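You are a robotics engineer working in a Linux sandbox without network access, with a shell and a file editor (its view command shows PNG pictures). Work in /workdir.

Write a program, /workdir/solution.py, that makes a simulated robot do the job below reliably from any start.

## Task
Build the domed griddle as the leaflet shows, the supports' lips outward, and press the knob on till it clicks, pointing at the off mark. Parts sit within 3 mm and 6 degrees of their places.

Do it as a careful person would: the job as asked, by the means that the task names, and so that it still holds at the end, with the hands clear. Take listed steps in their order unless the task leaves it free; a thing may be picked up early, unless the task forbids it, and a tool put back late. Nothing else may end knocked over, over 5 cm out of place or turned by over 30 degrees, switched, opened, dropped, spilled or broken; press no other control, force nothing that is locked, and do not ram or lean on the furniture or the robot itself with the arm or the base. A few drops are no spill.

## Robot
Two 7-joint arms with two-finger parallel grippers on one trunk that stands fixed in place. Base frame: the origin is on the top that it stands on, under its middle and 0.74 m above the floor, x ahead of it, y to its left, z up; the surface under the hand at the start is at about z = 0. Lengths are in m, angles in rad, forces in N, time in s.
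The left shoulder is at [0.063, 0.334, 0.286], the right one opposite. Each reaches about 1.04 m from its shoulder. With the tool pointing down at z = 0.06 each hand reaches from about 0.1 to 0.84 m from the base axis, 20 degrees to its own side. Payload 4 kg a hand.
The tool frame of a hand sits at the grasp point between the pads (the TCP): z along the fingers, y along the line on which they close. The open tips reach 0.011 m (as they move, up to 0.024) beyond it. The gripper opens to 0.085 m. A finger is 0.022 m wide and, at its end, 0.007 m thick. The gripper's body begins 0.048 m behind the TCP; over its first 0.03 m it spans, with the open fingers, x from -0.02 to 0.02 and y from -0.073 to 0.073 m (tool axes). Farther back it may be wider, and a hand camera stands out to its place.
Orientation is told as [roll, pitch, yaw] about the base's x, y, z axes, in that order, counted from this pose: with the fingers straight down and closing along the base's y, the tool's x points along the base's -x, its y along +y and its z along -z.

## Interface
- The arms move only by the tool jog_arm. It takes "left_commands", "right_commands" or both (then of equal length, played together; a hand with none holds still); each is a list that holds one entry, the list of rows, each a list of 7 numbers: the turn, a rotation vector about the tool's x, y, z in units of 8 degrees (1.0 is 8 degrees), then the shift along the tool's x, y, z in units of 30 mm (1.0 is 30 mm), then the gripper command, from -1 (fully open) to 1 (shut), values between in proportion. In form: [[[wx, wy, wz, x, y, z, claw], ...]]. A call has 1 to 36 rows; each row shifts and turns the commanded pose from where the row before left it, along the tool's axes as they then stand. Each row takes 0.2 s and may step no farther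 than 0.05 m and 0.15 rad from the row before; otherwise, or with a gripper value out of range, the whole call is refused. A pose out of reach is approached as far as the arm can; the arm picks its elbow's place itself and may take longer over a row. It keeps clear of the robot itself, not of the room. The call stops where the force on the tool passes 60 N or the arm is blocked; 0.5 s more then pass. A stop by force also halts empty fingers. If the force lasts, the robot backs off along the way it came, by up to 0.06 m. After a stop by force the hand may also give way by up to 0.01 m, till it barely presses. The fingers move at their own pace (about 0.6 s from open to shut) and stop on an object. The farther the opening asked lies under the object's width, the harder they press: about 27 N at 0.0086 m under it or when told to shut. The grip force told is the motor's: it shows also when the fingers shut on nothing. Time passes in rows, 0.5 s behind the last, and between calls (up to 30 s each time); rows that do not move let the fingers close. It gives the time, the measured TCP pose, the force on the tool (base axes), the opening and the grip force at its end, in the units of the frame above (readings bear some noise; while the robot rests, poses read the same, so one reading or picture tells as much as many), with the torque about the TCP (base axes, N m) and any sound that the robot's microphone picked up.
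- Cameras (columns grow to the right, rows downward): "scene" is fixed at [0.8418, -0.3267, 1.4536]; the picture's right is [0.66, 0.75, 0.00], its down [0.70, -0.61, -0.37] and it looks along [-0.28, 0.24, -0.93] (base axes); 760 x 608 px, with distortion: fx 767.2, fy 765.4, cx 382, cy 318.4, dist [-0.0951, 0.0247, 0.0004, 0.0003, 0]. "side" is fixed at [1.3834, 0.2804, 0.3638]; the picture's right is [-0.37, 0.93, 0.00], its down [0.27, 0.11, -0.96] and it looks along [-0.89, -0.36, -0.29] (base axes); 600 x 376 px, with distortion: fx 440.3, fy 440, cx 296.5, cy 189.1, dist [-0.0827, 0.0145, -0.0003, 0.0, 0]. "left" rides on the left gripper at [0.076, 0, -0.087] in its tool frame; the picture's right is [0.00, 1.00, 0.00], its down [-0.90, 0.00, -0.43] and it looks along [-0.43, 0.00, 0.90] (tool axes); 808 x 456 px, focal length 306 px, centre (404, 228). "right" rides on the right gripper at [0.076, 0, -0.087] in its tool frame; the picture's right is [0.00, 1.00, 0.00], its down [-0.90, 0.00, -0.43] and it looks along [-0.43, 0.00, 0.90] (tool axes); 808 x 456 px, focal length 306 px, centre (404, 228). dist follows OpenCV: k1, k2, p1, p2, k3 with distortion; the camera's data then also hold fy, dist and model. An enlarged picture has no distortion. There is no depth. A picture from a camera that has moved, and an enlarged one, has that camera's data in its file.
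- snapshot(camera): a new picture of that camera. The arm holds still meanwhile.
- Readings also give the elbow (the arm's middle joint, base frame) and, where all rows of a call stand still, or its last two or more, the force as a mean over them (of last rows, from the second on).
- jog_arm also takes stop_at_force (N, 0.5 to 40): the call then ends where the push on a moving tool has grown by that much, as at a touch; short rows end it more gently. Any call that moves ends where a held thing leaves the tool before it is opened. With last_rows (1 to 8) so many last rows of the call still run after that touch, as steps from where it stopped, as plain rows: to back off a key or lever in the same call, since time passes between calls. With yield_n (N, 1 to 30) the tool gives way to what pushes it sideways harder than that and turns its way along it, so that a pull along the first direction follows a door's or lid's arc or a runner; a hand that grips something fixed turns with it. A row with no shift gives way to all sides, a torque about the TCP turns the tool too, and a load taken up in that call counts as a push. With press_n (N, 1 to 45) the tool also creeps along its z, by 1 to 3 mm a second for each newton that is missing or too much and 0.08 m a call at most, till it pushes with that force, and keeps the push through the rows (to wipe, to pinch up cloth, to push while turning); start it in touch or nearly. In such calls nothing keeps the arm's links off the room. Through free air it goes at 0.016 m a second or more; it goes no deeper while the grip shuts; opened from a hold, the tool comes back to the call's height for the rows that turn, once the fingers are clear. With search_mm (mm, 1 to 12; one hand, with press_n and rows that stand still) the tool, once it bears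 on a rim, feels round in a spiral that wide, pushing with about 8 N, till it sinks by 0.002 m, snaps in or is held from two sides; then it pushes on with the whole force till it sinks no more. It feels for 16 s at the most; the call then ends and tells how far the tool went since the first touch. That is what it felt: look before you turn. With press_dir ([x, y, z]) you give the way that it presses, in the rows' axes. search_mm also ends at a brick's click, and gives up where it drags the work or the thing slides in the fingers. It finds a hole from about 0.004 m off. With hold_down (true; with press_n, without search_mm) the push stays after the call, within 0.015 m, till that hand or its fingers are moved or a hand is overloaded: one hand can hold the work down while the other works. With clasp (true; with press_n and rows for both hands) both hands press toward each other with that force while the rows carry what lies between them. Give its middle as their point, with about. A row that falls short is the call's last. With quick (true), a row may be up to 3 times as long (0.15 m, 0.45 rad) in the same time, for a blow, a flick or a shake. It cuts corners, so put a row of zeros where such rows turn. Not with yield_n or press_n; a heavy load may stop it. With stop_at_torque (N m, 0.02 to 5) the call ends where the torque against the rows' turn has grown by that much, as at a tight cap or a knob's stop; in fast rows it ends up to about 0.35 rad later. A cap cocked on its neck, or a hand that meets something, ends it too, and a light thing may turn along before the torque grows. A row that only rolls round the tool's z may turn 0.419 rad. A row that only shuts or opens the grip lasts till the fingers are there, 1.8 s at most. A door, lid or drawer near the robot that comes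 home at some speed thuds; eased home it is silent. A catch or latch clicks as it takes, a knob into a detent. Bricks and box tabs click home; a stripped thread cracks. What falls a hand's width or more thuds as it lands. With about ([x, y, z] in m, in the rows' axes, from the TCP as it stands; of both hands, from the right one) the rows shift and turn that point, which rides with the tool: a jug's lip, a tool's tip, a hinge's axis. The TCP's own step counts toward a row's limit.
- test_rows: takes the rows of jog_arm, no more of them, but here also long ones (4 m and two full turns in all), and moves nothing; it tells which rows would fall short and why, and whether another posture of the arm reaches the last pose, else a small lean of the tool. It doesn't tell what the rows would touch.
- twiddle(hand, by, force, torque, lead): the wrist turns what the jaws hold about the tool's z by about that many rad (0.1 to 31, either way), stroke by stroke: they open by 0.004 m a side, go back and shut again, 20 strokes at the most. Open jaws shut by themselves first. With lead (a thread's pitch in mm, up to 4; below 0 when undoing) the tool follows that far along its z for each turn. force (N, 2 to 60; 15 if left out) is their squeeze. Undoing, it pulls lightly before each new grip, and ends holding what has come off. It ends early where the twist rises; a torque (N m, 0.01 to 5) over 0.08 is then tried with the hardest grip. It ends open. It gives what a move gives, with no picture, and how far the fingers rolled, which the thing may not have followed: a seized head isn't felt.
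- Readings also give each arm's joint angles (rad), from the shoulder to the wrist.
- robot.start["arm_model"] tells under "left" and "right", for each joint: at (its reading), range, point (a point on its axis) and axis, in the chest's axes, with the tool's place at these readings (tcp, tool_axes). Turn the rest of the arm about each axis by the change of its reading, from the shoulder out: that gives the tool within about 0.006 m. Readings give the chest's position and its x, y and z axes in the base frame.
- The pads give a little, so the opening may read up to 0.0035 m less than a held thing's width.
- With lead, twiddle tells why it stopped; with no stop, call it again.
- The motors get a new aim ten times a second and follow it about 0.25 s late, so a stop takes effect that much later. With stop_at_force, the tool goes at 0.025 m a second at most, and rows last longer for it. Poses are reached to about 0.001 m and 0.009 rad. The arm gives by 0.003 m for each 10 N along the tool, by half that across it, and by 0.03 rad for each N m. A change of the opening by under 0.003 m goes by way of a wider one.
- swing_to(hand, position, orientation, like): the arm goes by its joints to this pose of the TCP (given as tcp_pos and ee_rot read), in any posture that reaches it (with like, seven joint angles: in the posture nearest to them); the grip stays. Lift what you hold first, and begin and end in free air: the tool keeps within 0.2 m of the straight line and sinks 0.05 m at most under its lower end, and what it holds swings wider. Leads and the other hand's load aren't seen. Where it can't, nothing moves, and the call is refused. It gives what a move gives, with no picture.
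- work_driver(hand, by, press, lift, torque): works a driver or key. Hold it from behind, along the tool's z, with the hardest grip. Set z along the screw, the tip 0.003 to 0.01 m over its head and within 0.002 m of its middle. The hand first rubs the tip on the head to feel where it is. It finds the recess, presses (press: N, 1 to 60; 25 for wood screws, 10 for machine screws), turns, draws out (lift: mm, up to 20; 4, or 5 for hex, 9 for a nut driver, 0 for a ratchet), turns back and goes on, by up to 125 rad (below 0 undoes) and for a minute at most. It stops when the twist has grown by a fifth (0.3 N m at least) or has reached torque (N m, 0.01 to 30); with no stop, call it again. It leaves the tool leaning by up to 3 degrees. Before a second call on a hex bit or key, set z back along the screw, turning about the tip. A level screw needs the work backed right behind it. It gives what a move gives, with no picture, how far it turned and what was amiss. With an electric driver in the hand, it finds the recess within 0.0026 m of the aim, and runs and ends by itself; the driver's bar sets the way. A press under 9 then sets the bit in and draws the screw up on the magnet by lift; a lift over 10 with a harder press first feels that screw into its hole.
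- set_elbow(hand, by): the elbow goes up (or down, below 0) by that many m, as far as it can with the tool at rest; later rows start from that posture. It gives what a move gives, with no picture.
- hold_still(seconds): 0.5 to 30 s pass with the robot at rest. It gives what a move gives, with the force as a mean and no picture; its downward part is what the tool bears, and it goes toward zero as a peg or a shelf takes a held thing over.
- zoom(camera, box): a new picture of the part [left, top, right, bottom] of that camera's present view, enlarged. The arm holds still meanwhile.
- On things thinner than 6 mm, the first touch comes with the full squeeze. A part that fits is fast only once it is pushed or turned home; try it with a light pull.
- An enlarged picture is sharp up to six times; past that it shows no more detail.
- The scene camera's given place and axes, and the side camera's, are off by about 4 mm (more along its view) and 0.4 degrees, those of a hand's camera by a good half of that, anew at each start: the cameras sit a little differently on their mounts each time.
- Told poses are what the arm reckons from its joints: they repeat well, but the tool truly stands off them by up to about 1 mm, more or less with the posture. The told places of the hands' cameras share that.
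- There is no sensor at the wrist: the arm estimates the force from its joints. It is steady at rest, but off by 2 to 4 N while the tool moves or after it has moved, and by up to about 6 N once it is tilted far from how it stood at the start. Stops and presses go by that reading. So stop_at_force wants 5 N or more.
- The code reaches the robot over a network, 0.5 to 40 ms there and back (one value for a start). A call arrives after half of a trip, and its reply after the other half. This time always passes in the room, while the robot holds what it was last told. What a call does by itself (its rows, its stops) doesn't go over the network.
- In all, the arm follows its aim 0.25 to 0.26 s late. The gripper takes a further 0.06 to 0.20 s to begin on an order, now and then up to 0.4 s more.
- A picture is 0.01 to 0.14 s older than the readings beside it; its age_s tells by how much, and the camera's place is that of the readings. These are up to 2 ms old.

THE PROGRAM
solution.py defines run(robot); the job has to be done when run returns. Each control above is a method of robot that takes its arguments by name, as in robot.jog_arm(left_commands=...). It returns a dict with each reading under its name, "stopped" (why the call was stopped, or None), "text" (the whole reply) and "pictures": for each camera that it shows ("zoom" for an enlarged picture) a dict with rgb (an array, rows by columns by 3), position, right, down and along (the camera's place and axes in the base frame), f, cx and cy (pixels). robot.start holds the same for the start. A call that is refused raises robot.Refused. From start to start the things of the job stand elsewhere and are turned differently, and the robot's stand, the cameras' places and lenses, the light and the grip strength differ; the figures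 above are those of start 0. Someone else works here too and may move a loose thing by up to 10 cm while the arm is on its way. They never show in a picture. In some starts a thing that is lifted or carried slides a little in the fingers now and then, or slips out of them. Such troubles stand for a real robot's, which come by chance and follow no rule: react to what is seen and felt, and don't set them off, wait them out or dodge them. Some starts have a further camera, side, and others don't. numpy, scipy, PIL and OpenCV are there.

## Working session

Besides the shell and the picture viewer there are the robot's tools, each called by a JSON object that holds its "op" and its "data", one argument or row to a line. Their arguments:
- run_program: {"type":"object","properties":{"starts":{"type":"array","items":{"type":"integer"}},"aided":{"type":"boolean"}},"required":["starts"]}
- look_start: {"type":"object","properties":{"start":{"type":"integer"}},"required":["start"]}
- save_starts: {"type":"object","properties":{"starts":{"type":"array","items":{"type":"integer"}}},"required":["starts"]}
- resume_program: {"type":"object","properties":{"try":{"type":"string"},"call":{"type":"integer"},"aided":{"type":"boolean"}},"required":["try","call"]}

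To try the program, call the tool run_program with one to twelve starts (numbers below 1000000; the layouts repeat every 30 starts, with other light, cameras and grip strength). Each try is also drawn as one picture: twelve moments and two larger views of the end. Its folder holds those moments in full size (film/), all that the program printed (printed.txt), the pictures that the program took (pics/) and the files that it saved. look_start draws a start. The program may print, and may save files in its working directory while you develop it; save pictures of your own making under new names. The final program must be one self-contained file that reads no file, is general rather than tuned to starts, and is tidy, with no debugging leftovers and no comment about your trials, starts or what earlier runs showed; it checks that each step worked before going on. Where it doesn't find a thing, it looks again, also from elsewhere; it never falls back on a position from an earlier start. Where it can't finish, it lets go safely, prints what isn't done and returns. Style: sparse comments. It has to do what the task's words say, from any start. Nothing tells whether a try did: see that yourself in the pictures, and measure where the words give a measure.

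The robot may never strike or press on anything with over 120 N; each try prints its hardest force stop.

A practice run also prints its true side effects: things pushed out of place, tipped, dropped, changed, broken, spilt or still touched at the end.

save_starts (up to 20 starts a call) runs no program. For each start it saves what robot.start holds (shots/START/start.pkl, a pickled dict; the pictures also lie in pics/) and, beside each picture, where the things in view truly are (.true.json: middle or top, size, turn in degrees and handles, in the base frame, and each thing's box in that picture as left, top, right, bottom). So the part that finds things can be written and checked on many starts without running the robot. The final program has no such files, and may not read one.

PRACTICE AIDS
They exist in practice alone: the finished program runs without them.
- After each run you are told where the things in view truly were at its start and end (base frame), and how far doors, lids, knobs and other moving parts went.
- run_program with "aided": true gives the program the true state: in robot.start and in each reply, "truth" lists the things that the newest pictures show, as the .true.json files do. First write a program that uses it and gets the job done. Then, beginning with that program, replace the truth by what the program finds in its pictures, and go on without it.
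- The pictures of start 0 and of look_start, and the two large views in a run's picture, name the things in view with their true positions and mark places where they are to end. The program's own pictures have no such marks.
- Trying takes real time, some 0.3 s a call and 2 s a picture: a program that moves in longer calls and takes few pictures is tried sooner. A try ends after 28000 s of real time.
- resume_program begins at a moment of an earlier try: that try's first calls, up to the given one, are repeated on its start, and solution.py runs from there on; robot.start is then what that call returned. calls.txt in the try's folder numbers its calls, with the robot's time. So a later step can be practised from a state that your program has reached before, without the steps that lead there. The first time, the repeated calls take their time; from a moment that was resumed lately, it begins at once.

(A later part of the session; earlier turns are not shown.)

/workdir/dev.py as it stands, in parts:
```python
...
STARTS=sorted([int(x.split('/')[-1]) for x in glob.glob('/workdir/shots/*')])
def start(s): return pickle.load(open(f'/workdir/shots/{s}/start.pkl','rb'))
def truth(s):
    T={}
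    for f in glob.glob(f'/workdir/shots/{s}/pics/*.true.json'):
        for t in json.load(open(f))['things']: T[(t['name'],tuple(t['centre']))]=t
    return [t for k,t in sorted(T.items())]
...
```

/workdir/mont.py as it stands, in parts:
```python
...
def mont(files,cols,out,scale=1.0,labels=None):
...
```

```bash
cd /workdir && cat src/d_view.py src/f_arm.py dev.py mont.py lib0.py
```

```text
# ---------------------------------------------------------------- pictures


class View:
    """A picture with its camera. Blockers are (shape, pose) pairs that may stand in front of things."""

    def __init__(self, picture, camera="", fix=None, tool=None, blockers=()):
        self.rgb = np.ascontiguousarray(picture["rgb"])
        axes = np.array([picture["right"], picture["down"], picture["along"]], float).T
        self.told = frame(picture["position"], Rotation.from_matrix(axes).as_matrix())
        self.pose = self.told if fix is None else self.told @ fix
        self.focal = np.array([picture["f"], picture.get("fy", picture["f"])])
        self.centre = np.array([picture["cx"], picture["cy"]]) - 0.5
        self.dist = np.array(picture.get("dist", np.zeros(5)), float)
        self.size = np.array(self.rgb.shape[1::-1])
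        self.camera, self.tool, self.blockers = camera, tool, list(blockers)
        self.blurred = {}

    @property
    def eye(self):
        return self.pose[:3, 3]

    def bend(self, r2):
        r2 = np.minimum(r2, 1.5)
        return 1 + r2 * (self.dist[0] + r2 * self.dist[1])

    def pixels(self, local):
        flat = local[..., :2] / np.maximum(local[..., 2:], 1e-3)
        return flat * self.bend((flat**2).sum(-1, keepdims=True)) * self.focal + self.centre

    def project(self, points):
        return self.pixels(apply(inv(self.pose), points))

    def on_level(self, pixels, z):
        flat = bent = (np.asarray(pixels, float) - self.centre) / self.focal
        for _ in range(5):
            flat = bent / self.bend((flat**2).sum(-1, keepdims=True))
        ray = np.concatenate([flat, np.ones_like(flat[..., :1])], -1) @ self.pose[:3, :3].T
        return self.eye + ray * (z - self.eye[2]) / np.minimum(ray[..., 2:], -1e-3)

    def holds(self, pixels, border=2):
        return ((pixels > border) & (pixels < self.size - 1 - border)).all(-1)

    def scale(self, point):
        """Pixels to the metre at that point."""
        return self.focal[0] / max((point - self.eye) @ self.pose[:3, 2], 0.02)

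    def unblocked(self, points):
        free = np.ones(len(points), bool)
        for shape, T in self.blockers:
            free &= ~shape.hides(apply(inv(T), self.eye), apply(inv(T), points))
        return free

    def smooth(self, sigma):
        sigma = round(2 * sigma) / 2
        if sigma not in self.blurred:
            self.blurred[sigma] = cv2.GaussianBlur(np.log(self.rgb.astype("f4") + 25), (0, 0), sigma)
        return self.blurred[sigma]


def sample(image, pixels):
    flat = np.asarray(pixels, "f4").reshape(-1, 2)
    grid = np.resize(flat, (len(flat) // 1024 + 1, 1024, 2))
    values = cv2.remap(image, grid, None, cv2.INTER_LINEAR, borderMode=cv2.BORDER_REPLICATE)
    return values.reshape(-1, *image.shape[2:])[: len(flat)].reshape(*np.shape(pixels)[:-1], *image.shape[2:])


def edge_samples(shape, T, view):
    """The shape's edge points that this view shows, with their pixels and the edges' normals there."""
    shown = shape.edges(apply(inv(T), view.eye))
    points = apply(T, shape.points[shown])
    pixels = view.project(points)
    step = view.project(points + 1e-4 * shape.tangents[shown] @ T[:3, :3].T) - pixels
    keep = view.holds(pixels, 4) & view.unblocked(points)
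    keep &= np.linalg.norm(step, axis=1) > 2.5e-5 * view.scale(T[:3, 3])
    return shape.points[shown][keep], pixels[keep], unit(step[keep, ::-1]) * [1, -1]


def nearest_edges(view, pixels, normals, reach):
    """For each pixel: the offset to the likeliest edge along its normal, and that edge's strength (0 to 1)."""
    sigma = float(np.clip(reach / 7, 1, 4))
    step = sigma / 2
    offsets = np.arange(-np.ceil(reach / step) - 2, np.ceil(reach / step) + 3) * step
    line = pixels[:, None] + offsets[:, None] * normals[:, None]
    along = 1.5 * sigma * normals[:, None, ::-1] * [1, -1]
    profile = sum(sample(view.smooth(sigma), line + k * along) for k in (-1, 0, 1)) / 3
    slope = np.linalg.norm(profile[:, 2:] - profile[:, :-2], axis=2)
    before, here, after, offsets = slope[:, :-2], slope[:, 1:-1], slope[:, 2:], offsets[2:-2]
    strength = here**2 / (here**2 + 0.04**2) * ((here > before) & (here >= after))
    best = (strength * here**0.25 * np.exp(-1.5 * (offsets / reach) ** 2)).argmax(1)
    pick = np.arange(len(pixels)), best
    fine = (before[pick] - after[pick]) / np.minimum(before[pick] - 2 * here[pick] + after[pick], -1e-9) / 2
    return offsets[best] + step * fine.clip(-1, 1), strength[pick]


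def nudge(x):
    return frame(x[:3], turn(x[3:6]))


def fit_edges(shape, views, poses, spread, reaches):
    """Finds the numbers x, each expected within its spread, that lay the shape's edges on the pictures'.

    poses(x) gives the shape's pose for each view. Returns x and the share of the edges that were matched.
    """
    spread = np.asarray(spread, float)
    x, share = np.zeros(len(spread)), 0.0
    for reach in reaches:
        matches = []
        for view, T in zip(views, poses(x)):
            points, pixels, normals = edge_samples(shape, T, view)
            scale = view.scale(apply(T, shape.middle))
            within = max(reach * scale, 2.0)
            offset, strength = nearest_edges(view, pixels, normals, within) if len(points) else ([], [])
            matches.append((points, normals, (pixels * normals).sum(1) + offset, strength, within, scale))
        strength = np.concatenate([m[3] for m in matches])
        if len(strength) < 25:
            return x, 0.0
        within = np.concatenate([np.full(len(m[0]), m[4]) for m in matches])
        near = np.concatenate([np.full(len(m[0]), max(0.0003 * m[5], 0.8)) for m in matches])

        def misses(y):
            return np.concatenate([(v.project(apply(T, m[0])) * m[1]).sum(1) - m[2]
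                                   for v, T, m in zip(views, poses(y), matches)])

        miss = misses(x)
        slopes = np.array([misses(x + d) - miss for d in np.diag(spread) * 1e-3]).T * 1e3
        change = np.zeros(len(x))
        for soft in (0.8, 0.5, 0.3, 0.2, 0.2):
            weight = strength / (1 + ((miss + slopes @ change) / (soft * within)) ** 2) ** 2 / (4 * within) ** 2
            weighted = slopes.T * weight * 8
            change = -np.linalg.solve(weighted @ slopes + np.eye(len(x)), weighted @ miss + x / spread)
        x = x + change * spread
        share = float(np.mean(strength * (np.abs(miss + slopes @ change) < near)))
    return x, share


COARSE = (0.005, 0.004, 0.003, 0.002, 0.0013, 0.0008, 0.0006)
FINE = COARSE[3:]


def fit_pose(shape, T, views, spread, reaches=COARSE):
    """Refines T by shifts and turns along the base's axes (spread: six numbers) about the shape's middle."""
    pivot = frame(apply(T, shape.middle))
    local = inv(pivot) @ T
    x, share = fit_edges(shape, views, lambda y: [pivot @ nudge(y) @ local] * len(views), spread, reaches)
    return pivot @ nudge(x) @ local, share


# ---------------------------------------------------------------- arms


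def spin(axis, angles):
    """Rotations about y (axis 1) or z (axis 2) for an array of angles."""
    R = np.zeros((*np.shape(angles), 3, 3))
    a, b = (2, 0) if axis == 1 else (0, 1)
    R[..., axis, axis] = 1
    R[..., a, a] = R[..., b, b] = np.cos(angles)
    R[..., b, a] = np.sin(angles)
    R[..., a, b] = -R[..., b, a]
    return R


class Arm:
    """Kinematics of one arm; joint angles come as rows of seven."""

    AXES = (2, 1, 2, 1, 2, 1, 2)
    FLANGE = np.diag([-1.0, -1.0, 1.0])

    def __init__(self, model, chest):
        T, points, signs = frame(chest), [], []
        for point, axis, at in zip(np.array(model["point"]), np.array(model["axis"]), model["at"]):
            points.append(apply(T, point))
            signs.append(np.sign((T[:3, :3] @ axis).sum()))
            R = turn(-at * unit(axis))
            T = T @ frame(point - R @ point, R)
        points = np.array(points + [apply(T, model["tcp"])])
        self.sign, self.foot, self.steps = np.array(signs), points[0], np.diff(points, axis=0)
        self.low, self.high = np.array(model["range"]).T
        self.shoulder = np.r_[points[0, :2], points[1, 2]]
        self.upper, self.fore, self.hand = np.diff(points[[1, 3, 5, 7], 2])

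    def chain(self, q):
        """The joints' places and axes, and the tool's pose."""
        angles = np.atleast_2d(q) * self.sign
        R, p, places, axes = np.eye(3), np.tile(self.foot, (len(angles), 1)), [], []
        for i, axis in enumerate(self.AXES):
            R = R @ spin(axis, angles[:, i])
            places.append(p)
            axes.append(R[:, :, axis] * self.sign[i])
            p = p + R @ self.steps[i]
        T = np.tile(np.eye(4), (len(angles), 1, 1))
        T[:, :3, :3], T[:, :3, 3] = R @ self.FLANGE, p
        return np.stack(places, 1), np.stack(axes, 1), T

    def tool(self, q):
        return self.chain(q)[2][0]

    def slack(self, q):
        return np.minimum(q - self.low, self.high - q).min(-1)

    def solve(self, q, T, rounds=5):
        """The postures nearest to q that bring the tool to the poses T, and whether they do."""
        for left in range(rounds, -1, -1):
            places, axes, now = self.chain(q)
            twist = Rotation.from_matrix(T[:, :3, :3] @ now[:, :3, :3].transpose(0, 2, 1)).as_rotvec()
            miss = np.c_[T[:, :3, 3] - now[:, :3, 3], 0.3 * twist]
            if left:
                J = np.concatenate([np.cross(axes, now[:, None, :3, 3] - places), 0.3 * axes], 2)
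                gain = np.linalg.solve(J.transpose(0, 2, 1) @ J + 1e-4 * np.eye(6), miss[..., None])
                q = q + (J @ gain)[..., 0].clip(-0.4, 0.4)
        return q, (np.linalg.norm(miss, axis=1) < 0.0005) & (self.slack(q) > 0.05)

    def postures(self, T, swivels=(0, 0.35, -0.35, 0.75, -0.75, 1.15, -1.15)):
        """Elbow-up postures for the poses T; returns them with the index of the pose that each reaches."""
        index, swivel, flip = np.array(list(itertools.product(range(len(T)), swivels, (0, 1)))).T
        index = index.astype(int)
        reach = T[index, :3, 3] - self.hand * T[index, :3, 2] - self.shoulder
        span, ahead = np.linalg.norm(reach, axis=1), unit(reach)
        bend = np.arccos(((span**2 - self.upper**2 - self.fore**2) / (2 * self.upper * self.fore)).clip(-1, 1))
        lift = np.arctan2(self.fore * np.sin(bend), self.upper + self.fore * np.cos(bend))[:, None]
        up = unit(Z - ahead[:, 2:] * ahead)
        out = np.cos(swivel)[:, None] * up + np.sin(swivel)[:, None] * np.cross(ahead, up)
        upper = np.cos(lift) * ahead + np.sin(lift) * out
        back = (upper[:, :2] * ahead[:, :2]).sum(1) < 0
        a1 = np.arctan2(upper[:, 1], upper[:, 0]) + PI * back
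        a2 = np.arccos(upper[:, 2]) * np.where(back, -1, 1)
        R = spin(2, a1) @ spin(1, a2)
        fore = ((reach - self.upper * upper)[:, None] @ R)[:, 0]
        a3 = np.arctan2(fore[:, 1], fore[:, 0])
        M = (R @ spin(2, a3) @ spin(1, bend)).transpose(0, 2, 1) @ T[index, :3, :3] @ self.FLANGE
        a5 = np.arctan2(M[:, 1, 2], M[:, 0, 2]) + PI * flip
        a6 = np.arccos(M[:, 2, 2].clip(-1, 1)) * (1 - 2 * flip)
        a7 = np.arctan2(M[:, 2, 1], -M[:, 2, 0]) + PI * flip
        q = wrap(np.c_[a1, a2, a3, bend, a5, a6, a7]) * self.sign
        keep = (self.slack(q) > 0) & (np.abs(q[:, 4]) < 2.0)
        if not keep.any():
            return q[keep], index[keep]
        q, reached = self.solve(q[keep], T[index[keep]], 4)
        return q[reached], index[keep][reached]

    def strain(self, q):
        """How awkward a posture is: twisted links, joints near their ends, a stretched elbow."""
        cramped = (0.35 - np.minimum(q - self.low, self.high - q)).clip(0).sum(-1)
        return 0.25 * q[..., 2] ** 2 + 0.15 * q[..., 4] ** 2 + 3 * cramped + 2 * (0.6 - q[..., 3]).clip(0)

    def balls(self, places):
        """Centres and radii of balls that cover the links from the shoulder to the wrist."""
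        runs = ((1, 3, 7, 0.058), (3, 5, 6, 0.055), (5, 6, 3, 0.048))
        centres = [places[:, a] + (places[:, b] - places[:, a]) * k / n for a, b, n, _ in runs for k in range(n)]
        return np.stack(centres, 1), np.array([r for _, _, n, r in runs for _ in range(n)])


import json,glob,pickle,sys,numpy as np,cv2
from PIL import Image
from mont import mont
STARTS=sorted([int(x.split('/')[-1]) for x in glob.glob('/workdir/shots/*')])
def start(s): return pickle.load(open(f'/workdir/shots/{s}/start.pkl','rb'))
def truth(s):
    T={}
    for f in glob.glob(f'/workdir/shots/{s}/pics/*.true.json'):
        for t in json.load(open(f))['things']: T[(t['name'],tuple(t['centre']))]=t
    return [t for k,t in sorted(T.items())]
def one(T,n): return [t for t in T if n==t['name'].split()[-1]][0]
def loadpic(f):
    d=json.load(open(f[:-4]+'.json')); d['rgb']=np.array(Image.open(f).convert('RGB')); return d
def lastrun(k=1): return sorted(glob.glob('/workdir/runs/*'))[-k]
def load(*names):
    g={}
    for f in sorted(glob.glob('/workdir/src/*.py')):
        if not names or f.split('/')[-1][0] in names: exec(compile(open(f).read(),f,'exec'),g)
    return g
def overlay(g,view,items,col=(0,255,0),up=1):
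    im=cv2.resize(view.rgb,None,fx=up,fy=up,interpolation=cv2.INTER_CUBIC)
    for sh,T in items:
        p,px,n=g['edge_samples'](sh,T,view)
        for u in (px+.5)*up-.5: cv2.circle(im,(int(u[0]*16),int(u[1]*16)),10,col,-1,cv2.LINE_AA,4)
    return im
def rect(view,T,xs,ys,res):
    u,v=np.meshgrid(np.arange(xs[0],xs[1],res),np.arange(ys[1],ys[0],-res))
    P=np.stack([u,v,0*u],-1)@T[:3,:3].T+T[:3,3]; uv=view.project(P).astype('f4')
    return cv2.remap(view.rgb,uv,None,cv2.INTER_LINEAR)
def grid(im,xs,ys,res,step):
    im=im.copy()
    for x in np.arange(np.ceil(xs[0]/step),xs[1]/step):
        u=int(round((x*step-xs[0])/res)); im[::3,min(u,im.shape[1]-1)]=(0,255,0); cv2.putText(im,str(int(round(x*step*1000))),(u+1,10),0,0.35,(255,255,0))
    for y in np.arange(np.ceil(ys[0]/step),ys[1]/step):
        v=int(round((ys[1]-y*step)/res)); im[min(v,im.shape[0]-1),::3]=(0,255,0); cv2.putText(im,str(int(round(y*step*1000))),(1,v-1),0,0.35,(255,255,0))
    return im
import sys,numpy as np
from PIL import Image,ImageDraw
def mont(files,cols,out,scale=1.0,labels=None):
    ims=[Image.open(f).convert('RGB') if isinstance(f,str) else Image.fromarray(f) for f in files]
    w=int(max(i.width for i in ims)*scale);h=int(max(i.height for i in ims)*scale)
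    rows=(len(ims)+cols-1)//cols
    M=Image.new('RGB',(w*cols,h*rows))
    for k,i in enumerate(ims):
        j=i.resize((int(i.width*scale),int(i.height*scale)),Image.LANCZOS)
        if labels: ImageDraw.Draw(j).text((3,3),str(labels[k]),fill=(255,255,0))
        M.paste(j,((k%cols)*w,(k//cols)*h))
    M.save(out)
if __name__=='__main__':
    mont(sys.argv[4:],int(sys.argv[2]),sys.argv[1],float(sys.argv[3]),[f.split('/')[-1][:7] for f in sys.argv[4:]])
import numpy as np, cv2, pickle
from scipy.spatial.transform import Rotation as Rot
R0=np.diag([-1.,1.,-1.])
CAM=np.array([0.076,0,-0.087])
def rv(v): return Rot.from_rotvec(v).as_matrix()
def rz(a): return rv([0,0,a])
def pose_of(r,h):
    return np.array(r[h+'_tcp_pos'],float), Rot.from_euler('xyz',r[h+'_ee_rot']).as_matrix()@R0
def down(yaw,pitch=0.): return rz(yaw)@rv([0,pitch,0])@R0
class B:
    def __init__(s,robot):
        s.robot=robot; s.r=robot.start; s.claw={'left':-1.,'right':-1.}; s.log=[]
    def pose(s,h): return pose_of(s.r,h)
    def rows(s,h,p,R,claw,step=0.04,turn=0.13,start=None):
        p0,Ra=start or s.pose(h)
        w=Rot.from_matrix(Ra.T@R).as_rotvec()
        n=int(max(1,np.ceil(np.linalg.norm(p-p0)/step),np.ceil(np.linalg.norm(w)/turn)))
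        out=[]
        for i in range(n):
            Ri=Ra@rv(w*i/n)
            out.append([float(x) for x in np.r_[w/n/np.radians(8),Ri.T@(p-p0)/n/0.03,claw]])
        return out
    def jog(s,h,rows,**k):
        for i in range(0,len(rows),36):
            s.r=s.robot.jog_arm(**{h+'_commands':[rows[i:i+36]]},**k)
            if s.r['stopped']: print('STOP',s.r['stopped']); break
        return s.r
    def go(s,h,p,R=None,claw=None,step=0.04,**k):
        p=np.array(p,float)
        if R is None: R=s.pose(h)[1]
        if claw is not None: s.claw[h]=claw
        s.jog(h,s.rows(h,p,R,s.claw[h],step),**k)
        q,Q=s.pose(h)
        print('go',h,np.round(p,4),'err mm',np.round((q-p)*1e3,1),'rot',np.round(Rot.from_matrix(Q@R.T).as_rotvec(),3),'F',s.r[h+'_ft_force'],'gap',s.r[h+'_finger_gap'],'q',s.r[h+'_joint angles'],'t',s.r['clock'])
        return s.r
    def grip(s,h,claw):
        s.claw[h]=claw
        s.jog(h,[[0,0,0,0,0,0,claw]])
        print('grip',h,s.r[h+'_finger_gap'],s.r[h+'_grip_force'])
    def zoom(s,h,pt,half):
        p,R=s.pose(h)
        c=p+R@CAM; A=R@np.array([[0,1,0],[-.9026,0,-.4305],[-.4305,0,.9026]]).T
        v=A.T@(np.array(pt)-c); u=305.7*v[:2]/v[2]+[404,228]; k=305.7*half/v[2]
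        box=[int(u[0]-k*1.77),int(u[1]-k),int(u[0]+k*1.77),int(u[1]+k)]
        box=[max(box[0],0),max(box[1],0),min(box[2],808),min(box[3],456)]
        return s.robot.zoom(camera=h,box=box)['pictures']['zoom']
```

```bash
cd /workdir && head -c 7000 alltruth.txt; echo; cat solution.py; cat t.py; ls shots/0 shots/0/pics
```

```text
-- 0
body [.414,.129,.016] y19 t0 [.066,.052,.032]; cap [.201,.029,.009] y-97 t0 [.056,.056,.017]; knob [.285,-.079,.011] y-63 t0 [.033,.033,.021]; supp [.048,-.101,.026] y45 t0 [.022,.014,.052]; supp [.158,-.147,.026] y-177 t0 [.022,.014,.052]; supp [.269,-.119,.007] y-137 t90 [.022,.014,.052]; ring [.224,-.322,.011] y-129 t0 [.056,.056,.022]; base [.495,-.087,.034] y-179 t0 [.23,.275,.067]; dome [.791,-.035,.028] y54 t0 [.278,.2,.055]; leaf [.542,-.357,.133] y177 t0 [.42,.193,.265]
-- 1
body [.042,.109,.016] y19 t0 [.066,.052,.032]; cap [.237,-.217,.009] y-94 t0 [.056,.056,.017]; knob [.082,-.035,.011] y128 t0 [.033,.033,.021]; supp [.173,-.159,.031] y-135 t0 [.022,.014,.052]; supp [.252,-.007,.026] y-104 t0 [.022,.014,.052]; supp [.301,-.119,.026] y-10 t0 [.022,.014,.052]; ring [.161,.018,.011] y3 t0 [.056,.056,.022]; base [.347,.165,.034] y-134 t0 [.23,.275,.067]; dome [.527,.424,.028] y-83 t0 [.278,.2,.055]; leaf [.556,-.023,.133] y-131 t0 [.42,.193,.265]
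-- 2
body [.187,-.151,.016] y99 t0 [.066,.052,.032]; cap [.497,-.299,.009] y27 t0 [.056,.056,.017]; knob [.26,-.103,.011] y-115 t0 [.033,.033,.021]; supp [.357,-.15,.026] y-173 t0 [.022,.014,.052]; supp [.411,-.048,.026] y101 t0 [.022,.014,.052]; supp [.434,-.178,.026] y77 t0 [.022,.014,.052]; ring [.102,-.117,.011] y175 t0 [.056,.056,.022]; base [.281,.113,.034] y-84 t0 [.23,.275,.067]; dome [.284,.458,.028] y20 t0 [.278,.2,.055]; leaf [.571,.078,.133] y-89 t0 [.42,.193,.265]
-- 3
body [.22,-.096,.016] y167 t0 [.066,.052,.032]; cap [.501,-.363,.009] y-54 t0 [.056,.056,.017]; knob [.417,-.177,.011] y16 t0 [.033,.033,.021]; supp [.436,-.277,.011] y-110 t90 [.022,.014,.052]; supp [.485,-.12,.031] y-90 t0 [.022,.014,.052]; supp [.528,-.175,.011] y1 t90 [.022,.014,.052]; ring [.269,-.206,.011] y115 t0 [.056,.056,.022]; base [.39,.12,.034] y-94 t0 [.23,.275,.067]; dome [.384,.473,.028] y108 t0 [.278,.2,.055]; leaf [.657,.029,.133] y-91 t0 [.42,.193,.265]
-- 4
body [.105,-.566,.016] y12 t0 [.066,.052,.032]; cap [.253,-.653,.009] y-158 t0 [.056,.056,.017]; knob [.269,-.509,.011] y-67 t0 [.033,.033,.021]; supp [.338,-.514,.026] y-5 t0 [.022,.014,.052]; supp [.484,-.56,.026] y138 t0 [.022,.014,.052]; supp [.509,-.431,.026] y148 t0 [.022,.014,.052]; ring [.312,-.432,.011] y119 t0 [.056,.056,.022]; base [.278,-.248,.034] y-93 t0 [.23,.275,.067]; dome [.21,.107,.028] y-88 t0 [.278,.2,.055]; leaf [.565,-.135,.133] y-92 t0 [.42,.193,.265]
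-- 5
body [.106,.105,.016] y120 t0 [.066,.052,.032]; cap [.214,.019,.009] y-150 t0 [.056,.056,.017]; knob [.186,-.109,.011] y-65 t0 [.033,.033,.021]; supp [.154,-.344,.026] y25 t0 [.022,.014,.052]; supp [.257,-.144,.026] y-46 t0 [.022,.014,.052]; supp [.258,-.27,.026] y-153 t0 [.022,.014,.052]; ring [.109,-.047,.011] y101 t0 [.056,.056,.022]; base [.431,-.059,.034] y-176 t0 [.23,.275,.067]; dome [.696,-.006,.028] y-92 t0 [.278,.2,.055]; leaf [.553,-.367,.133] y180 t0 [.42,.193,.265]
-- 6
body [.115,-.053,.016] y-28 t0 [.066,.052,.032]; cap [.312,-.058,.009] y-129 t0 [.056,.056,.017]; knob [.349,-.173,.011] y-21 t0 [.033,.033,.021]; supp [.28,-.283,.026] y-57 t0 [.022,.014,.052]; supp [.511,-.114,.026] y51 t0 [.022,.014,.052]; supp [.607,-.105,.026] y-149 t0 [.022,.014,.052]; ring [.252,-.193,.011] y25 t0 [.056,.056,.022]; base [.3,.134,.034] y-89 t0 [.23,.275,.067]; dome [.364,.453,.028] y74 t0 [.278,.2,.055]; leaf [.614,.15,.133] y-90 t0 [.42,.193,.265]
-- 7
body [.199,.054,.016] y140 t0 [.066,.052,.032]; cap [.101,.044,.009] y51 t0 [.056,.056,.017]; knob [.285,-.108,.011] y-132 t0 [.033,.033,.021]; supp [.118,-.255,.026] y132 t0 [.022,.014,.052]; supp [.24,-.368,.026] y-66 t0 [.022,.014,.052]; supp [.263,-.256,.007] y1 t90 [.022,.014,.052]; ring [.043,-.097,.011] y-86 t0 [.056,.056,.022]; base [.47,-.078,.034] y-167 t0 [.23,.275,.067]; dome [.81,.042,.028] y-50 t0 [.278,.2,.055]; leaf [.56,-.366,.133] y-179 t0 [.42,.193,.265]
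-- 8
body [.16,.141,.016] y-134 t0 [.066,.052,.032]; cap [.348,-.069,.009] y-137 t0 [.056,.056,.017]; knob [.182,-.067,.011] y-175 t0 [.033,.033,.021]; supp [.108,-.247,.026] y-117 t0 [.022,.014,.052]; supp [.16,-.115,.026] y-146 t0 [.022,.014,.052]; supp [.262,-.028,.026] y-6 t0 [.022,.014,.052]; ring [.285,.094,.011] y72 t0 [.056,.056,.022]; base [.542,.021,.034] y-175 t0 [.23,.275,.067]; dome [.848,-.077,.028] y93 t0 [.278,.2,.055]; leaf [.564,-.353,.133] y-176 t0 [.42,.193,.265]
-- 9
body [.195,-.336,.016] y-86 t0 [.066,.052,.032]; cap [.25,-.114,.009] y67 t0 [.056,.056,.017]; knob [.242,-.016,.011] y-160 t0 [.033,.033,.021]; supp [.12,-.267,.026] y-150 t0 [.022,.014,.052]; supp [.22,-.185,.031] y0 t0 [.022,.014,.052]; supp [.333,-.193,.026] y30 t0 [.022,.014,.052]; ring [.112,.004,.011] y9 t0 [.056,.056,.022]; base [.449,.038,.034] y165 t0 [.23,.275,.067]; dome [.777,-.044,.028] y106 t0 [.278,.2,.055]; leaf [.501,-.35,.133] y-178 t0 [.42,.193,.265]
-- 10
body [.184,.085,.016] y-146 t0 [.066,.052,.032]; cap [.257,-.019,.009] y156 t0 [.056,.056,.017]; knob [.142,-.075,.011] y50 t0 [.033,.033,.021]; supp [.108,-.266,.026] y-146 t0 [.022,.014,.052]; supp [.163,-.281,.026] y177 t0 [.022,.014,.052]; supp [.259,-.258,.007] y164 t90 [.022,.014,.052]; ring [.254,-.109,.011] y-106 t0 [.056,.056,.022]; base [.456,-.091,.034] y-179 t0 [.23,.275,.067]; dome [.761,-.026,.028] y-135 t0 [.278,.2,.055]; leaf [.542,-.369,.133] y178 t0 [.42,.193,.265]
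-- 12
body [.232,.039,.016] y-30 t0 [.066,.052,.032]; cap [.248,-.314,.009] y104 t0 [.056,.056,.017]; knob [.265,-.085,.011] y-68 t0 [.033,.033,.021]; supp [.108,-.249,.026] y-105 t0 [.022,.014,.052]; supp [.22,-.185,.031] y0 t0 [.022,.014,.052]; supp [.328,-.242,.026] y-128 t0 [.022,.014,.052]; ring [.147,-.061,.011] y-117 t0 [.056,.056,.022]; base [.485,-.014,.034] y29 t0 [.23,.275,.067]; dome [.862,-.022,.028] y178 t0 [.278,.2,.055]; leaf [.575,-.35,.133] y-176 t0 [.42,.193,.265]
-- 14
body [.218,-.01,.016] y15 t0 [.066,.052,.032]; cap [.187,-.099,.009] y100 t0 [.056,.056,.017]; knob [.263,-.121,.011] y143 t0 [.033,.033,.021]; supp [.242,-.272,.026] y-164 t0 [.022,.014,.052]; supp [.315,-.343,.026] y118 t0 [.022,.014,.052]; supp [.354,-.211,.026] y-141 t0 [.022,.014,.052]; ring [.221,.112,.011] y-178 t0 [.056,.056,.022]; base [.468,.012,.034] y-17 t0 [.23,.275,.067]; dome [.801,.046,.028] y166 t0 [.278,.2,.055]; leaf [.561,-.351,.133] y178 t0 [.42,.193,.265]
-- 15
body [.241,.024,.016] y-29 t0 [.066,.052,.032]; cap [.36,-.008,.009] y-100 t0 [.056,.056,.017]; knob [.401,-.151,.011] y101 t0 [.033,.033,.021]; supp [.406,-.215,.026] y-23 t0 [.022,.014,.052]; supp [.426,.035,.026] y-166 t0 [.022,.014,.052]; supp [.552,-.028,.026] y-19 t0 [.022,.014,.052]; ring [.655,-.134,.011] y-77 t0 [.056,.056,.022]; base [.367,.217,.034] y-84 t0 [.23,.275,.067]; dome [.331,.504,.028] y0 t0 [.278,.2,.055]; leaf [.664,.249,.133] y-88 t0 [.42,.193,.265]
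-- 16
body [.167,.02,.016] y90 t0 [.066,.052,.032]; cap [.28,.065,.009] y-115 t0 [.056,.056,.017]; knob [.208,-.06,.011] y161 t0 [.033,.033,.021]; supp [.231,-.268,.026] y138 t0 [.022,.014,.052]; supp [
import numpy as np, cv2, pickle
from scipy.spatial.transform import Rotation as Rot
R0=np.diag([-1.,1.,-1.])
CAM=np.array([0.076,0,-0.087])
def rv(v): return Rot.from_rotvec(v).as_matrix()
def rz(a): return rv([0,0,a])
def pose_of(r,h):
    return np.array(r[h+'_tcp_pos'],float), Rot.from_euler('xyz',r[h+'_ee_rot']).as_matrix()@R0
def down(yaw,pitch=0.): return rz(yaw)@rv([0,pitch,0])@R0
class B:
    def __init__(s,robot):
        s.robot=robot; s.r=robot.start; s.claw={'left':-1.,'right':-1.}; s.log=[]
    def pose(s,h): return pose_of(s.r,h)
    def rows(s,h,p,R,claw,step=0.04,turn=0.13,start=None):
        p0,Ra=start or s.pose(h)
        w=Rot.from_matrix(Ra.T@R).as_rotvec()
        n=int(max(1,np.ceil(np.linalg.norm(p-p0)/step),np.ceil(np.linalg.norm(w)/turn)))
        out=[]
        for i in range(n):
            Ri=Ra@rv(w*i/n)
            out.append([float(x) for x in np.r_[w/n/np.radians(8),Ri.T@(p-p0)/n/0.03,claw]])
        return out
    def jog(s,h,rows,**k):
        for i in range(0,len(rows),36):
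            s.r=s.robot.jog_arm(**{h+'_commands':[rows[i:i+36]]},**k)
            if s.r['stopped']: print('STOP',s.r['stopped']); break
        return s.r
    def go(s,h,p,R=None,claw=None,step=0.04,**k):
        p=np.array(p,float)
        if R is None: R=s.pose(h)[1]
        if claw is not None: s.claw[h]=claw
        s.jog(h,s.rows(h,p,R,s.claw[h],step),**k)
        q,Q=s.pose(h)
        print('go',h,np.round(p,4),'err mm',np.round((q-p)*1e3,1),'rot',np.round(Rot.from_matrix(Q@R.T).as_rotvec(),3),'F',s.r[h+'_ft_force'],'gap',s.r[h+'_finger_gap'],'q',s.r[h+'_joint angles'],'t',s.r['clock'])
        return s.r
    def grip(s,h,claw):
        s.claw[h]=claw
        s.jog(h,[[0,0,0,0,0,0,claw]])
        print('grip',h,s.r[h+'_finger_gap'],s.r[h+'_grip_force'])
    def zoom(s,h,pt,half):
        p,R=s.pose(h)
        c=p+R@CAM; A=R@np.array([[0,1,0],[-.9026,0,-.4305],[-.4305,0,.9026]]).T
        v=A.T@(np.array(pt)-c); u=305.7*v[:2]/v[2]+[404,228]; k=305.7*half/v[2]
        box=[int(u[0]-k*1.77),int(u[1]-k),int(u[0]+k*1.77),int(u[1]+k)]
        box=[max(box[0],0),max(box[1],0),min(box[2],808),min(box[3],456)]
        return s.robot.zoom(camera=h,box=box)['pictures']['zoom']
def run(robot):
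    b=B(robot); h='right'; b.claw[h]=0
    a=np.radians(54.5); c=np.array([0.791,-0.035,0]); hd=c-0.13*np.array([np.cos(a),np.sin(a),0])
    b.go(h,hd+[0,0,0.07],down(a-np.pi/2),claw=0.35)
    b.go(h,hd+[0,0,0.029],step=0.01)
    b.r=robot.hold_still(seconds=1); print(b.r['right_ft_force'],b.r['right_ft_torque'])
    b.grip(h,1)
    robot.snapshot(camera='right')
    for z in (0.04,0.06,0.12):
        b.go(h,hd+[0,0,z],step=0.005)
        b.r=robot.hold_still(seconds=1); print(b.r['right_ft_force'],b.r['right_ft_torque'])
        r=robot.zoom(camera='side',box=[150,180,350,330]); print([t for t in r['truth'] if 'dome'==t['name'][-4:]])
    b.r=robot.hold_still(seconds=10); print(b.r['right_ft_force'],b.r['right_ft_torque'])
    r=robot.zoom(camera='side',box=[150,180,350,330]); print([t for t in r['truth'] if 'dome'==t['name'][-4:]])
from dev import *
g=load('a','b','c','d');globals().update(g)
np.set_printoptions(precision=2,suppress=True,linewidth=170)
rows={}
for s in STARTS:
    d=start(s);T=truth(s)
    for c,p in d['pictures'].items():
        v=View(p); im=np.log(cv2.GaussianBlur(v.rgb,(3,3),0).astype('f4')+8)
        L=one(T,'leaflet'); F=frame([*L['centre'][:2],0],yaw=np.radians(L['yaw']))
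        P=apply(F,corners(np.arange(-.45,.5,.02),np.arange(-.65,0,.02),[0])); px=v.project(P); k=v.holds(px); S=sample(im,px[k])
        b=S[:,2]-S[:,0]; ref=np.median(S[b>np.percentile(b,85)-0.15],0)
        f=lambda S:np.stack([S[...,0]-S[...,1],S[...,2]-S[...,1],S[...,1]],-1)
        rows.setdefault(('table',c),[]).append(f(ref))
        for t in T:
            n=t['name'].split()[-1]; G=frame([*t['centre'][:2],0],yaw=np.radians(t['yaw']))
            pts={'ring':circle(.022,.022),'cap':circle(.015,.017),'knob':circle(.008,.02),'body':circle(.022,.032)-.007*X,'support':circle(.003,t['centre'][2]),'dome':circle(.06,.04),'base':circle(.06,.038)+BURNER,'leaflet':BOARD[0]+(BOARD[3]-BOARD[0])*np.linspace(.1,.9,9)[:,None]+.2*X}[n]
            for n,pts in [(n,pts)]+([('wood',HANDLE+np.linspace(-.02,.02,9)[:,None]*Y)] if n=='dome' else [])+([('panel',corners(np.linspace(-.08,.08,9),[-.11],[.038]))] if n=='base' else []):
                px=v.project(apply(G,pts))
                if v.holds(px).all() and (c in('scene','side') or px[:,1].max()<260): rows.setdefault((n,c),[]).append(f(np.median(sample(im,px),0)-ref))
for n in dict.fromkeys(k[0] for k in rows):
    for cs in (['scene'],['left','right']):
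        a=np.array(sum([rows.get((n,c),[]) for c in cs],[]))
        print(n.ljust(8),cs[0].ljust(5),len(a),*np.percentile(a,[5,25,50,75,95],axis=0).T)
shots/0:
pics
start.pkl

shots/0/pics:
000_left.json
000_left.png
000_left.true.json
000_right.json
000_right.png
000_right.true.json
000_scene.json
000_scene.png
000_scene.true.json
000_side.json
000_side.png
000_side.true.json
```

View /workdir/start0/pics/000_scene.png

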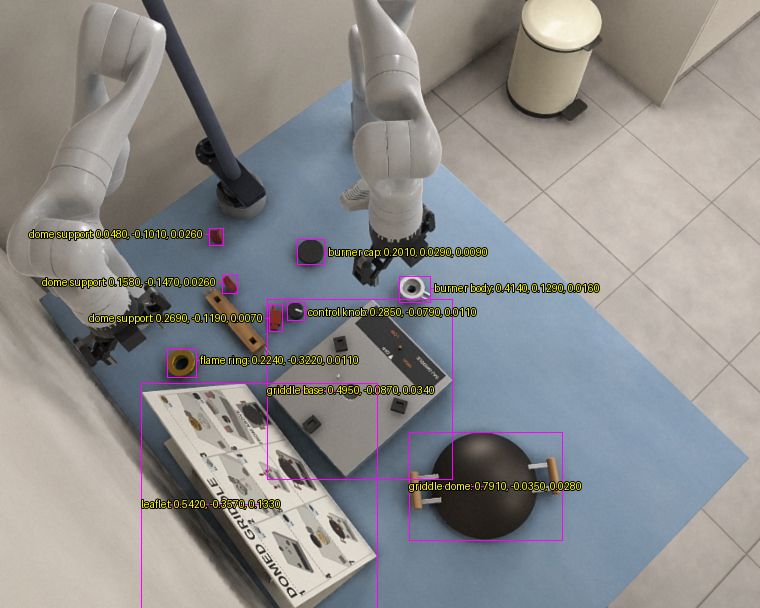

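View /workdir/start0/pics/000_side.png

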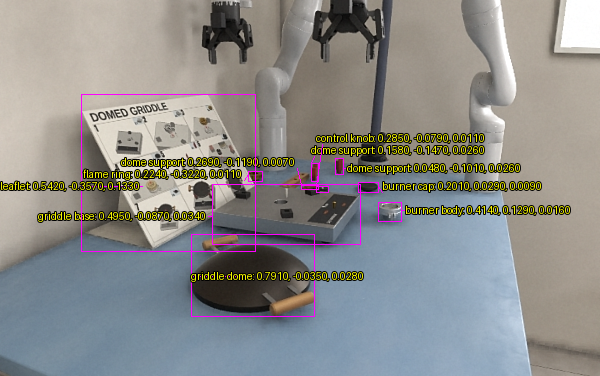

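```bash
cd /workdir && python3 -c "
from dev import *
mont([start(s)['pictures']['scene']['rgb'] for s in STARTS[:15]],5,'v/a.png',0.53,STARTS[:15])
mont([start(s)['pictures']['scene']['rgb'] for s in STARTS[15:]],5,'v/b.png',0.53,STARTS[15:])
print(start(0).keys()); print(start(0)['pictures']['scene'].keys()); print(truth(0))
"
```

```text
dict_keys(['stopped', 'text', 'clock', 'left_tcp_pos', 'left_ee_rot', 'left_ft_force', 'left_ft_torque', 'left_finger_gap', 'left_grip_force', 'left_joint angles', 'left_elbow', 'right_tcp_pos', 'right_ee_rot', 'right_ft_force', 'right_ft_torque', 'right_finger_gap', 'right_grip_force', 'right_joint angles', 'right_elbow', 'chest position', 'chest axes', 'pictures', 'arm_model'])
dict_keys(['position', 'right', 'down', 'along', 'f', 'cx', 'cy', 'fy', 'dist', 'model', 'age_s', 'rgb'])
[{'name': 'burner body', 'centre': [0.414, 0.129, 0.016], 'size': [0.066, 0.052, 0.032], 'yaw': 19.0, 'tilt': 0, 'foot_top_z': [0.0, 0.032], 'box': [455, 79, 498, 133]}, {'name': 'burner cap', 'centre': [0.201, 0.029, 0.009], 'size': [0.056, 0.056, 0.017], 'yaw': -97.0, 'tilt': 0, 'foot_top_z': [0.0, 0.017]}, {'name': 'control knob', 'centre': [0.285, -0.079, 0.011], 'size': [0.033, 0.033, 0.021], 'yaw': -63.0, 'tilt': 0, 'foot_top_z': [0.0, 0.021], 'box': [299, 0, 321, 7]}, {'name': 'dome support', 'centre': [0.048, -0.101, 0.026], 'size': [0.022, 0.014, 0.052], 'yaw': 45.0, 'tilt': 0, 'foot_top_z': [0.0, 0.052]}, {'name': 'dome support', 'centre': [0.158, -0.147, 0.026], 'size': [0.022, 0.014, 0.052], 'yaw': -177.0, 'tilt': 0, 'foot_top_z': [0.0, 0.052]}, {'name': 'dome support', 'centre': [0.269, -0.119, 0.007], 'size': [0.022, 0.014, 0.052], 'yaw': -137.0, 'tilt': 90, 'foot_top_z': [0.0, 0.014]}, {'name': 'flame ring', 'centre': [0.224, -0.322, 0.011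], 'size': [0.056, 0.056, 0.022], 'yaw': -129.0, 'tilt': 0, 'foot_top_z': [0.0, 0.022]}, {'name': 'griddle base', 'centre': [0.495, -0.087, 0.034], 'size': [0.23, 0.275, 0.067], 'yaw': -179.0, 'tilt': 0, 'foot_top_z': [0.0, 0.067], 'box': [191, 76, 417, 246]}, {'name': 'griddle dome', 'centre': [0.791, -0.035, 0.028], 'size': [0.278, 0.2, 0.055], 'yaw': 54.0, 'tilt': 0, 'foot_top_z': [0.0, 0.055], 'box': [293, 274, 438, 368]}, {'name': 'leaflet', 'centre': [0.542, -0.357, 0.133], 'size': [0.42, 0.193, 0.265], 'yaw': 177.0, 'tilt': 0, 'foot_top_z': [0.0, 0.265], 'box': [0, 20, 238, 450]}]
```

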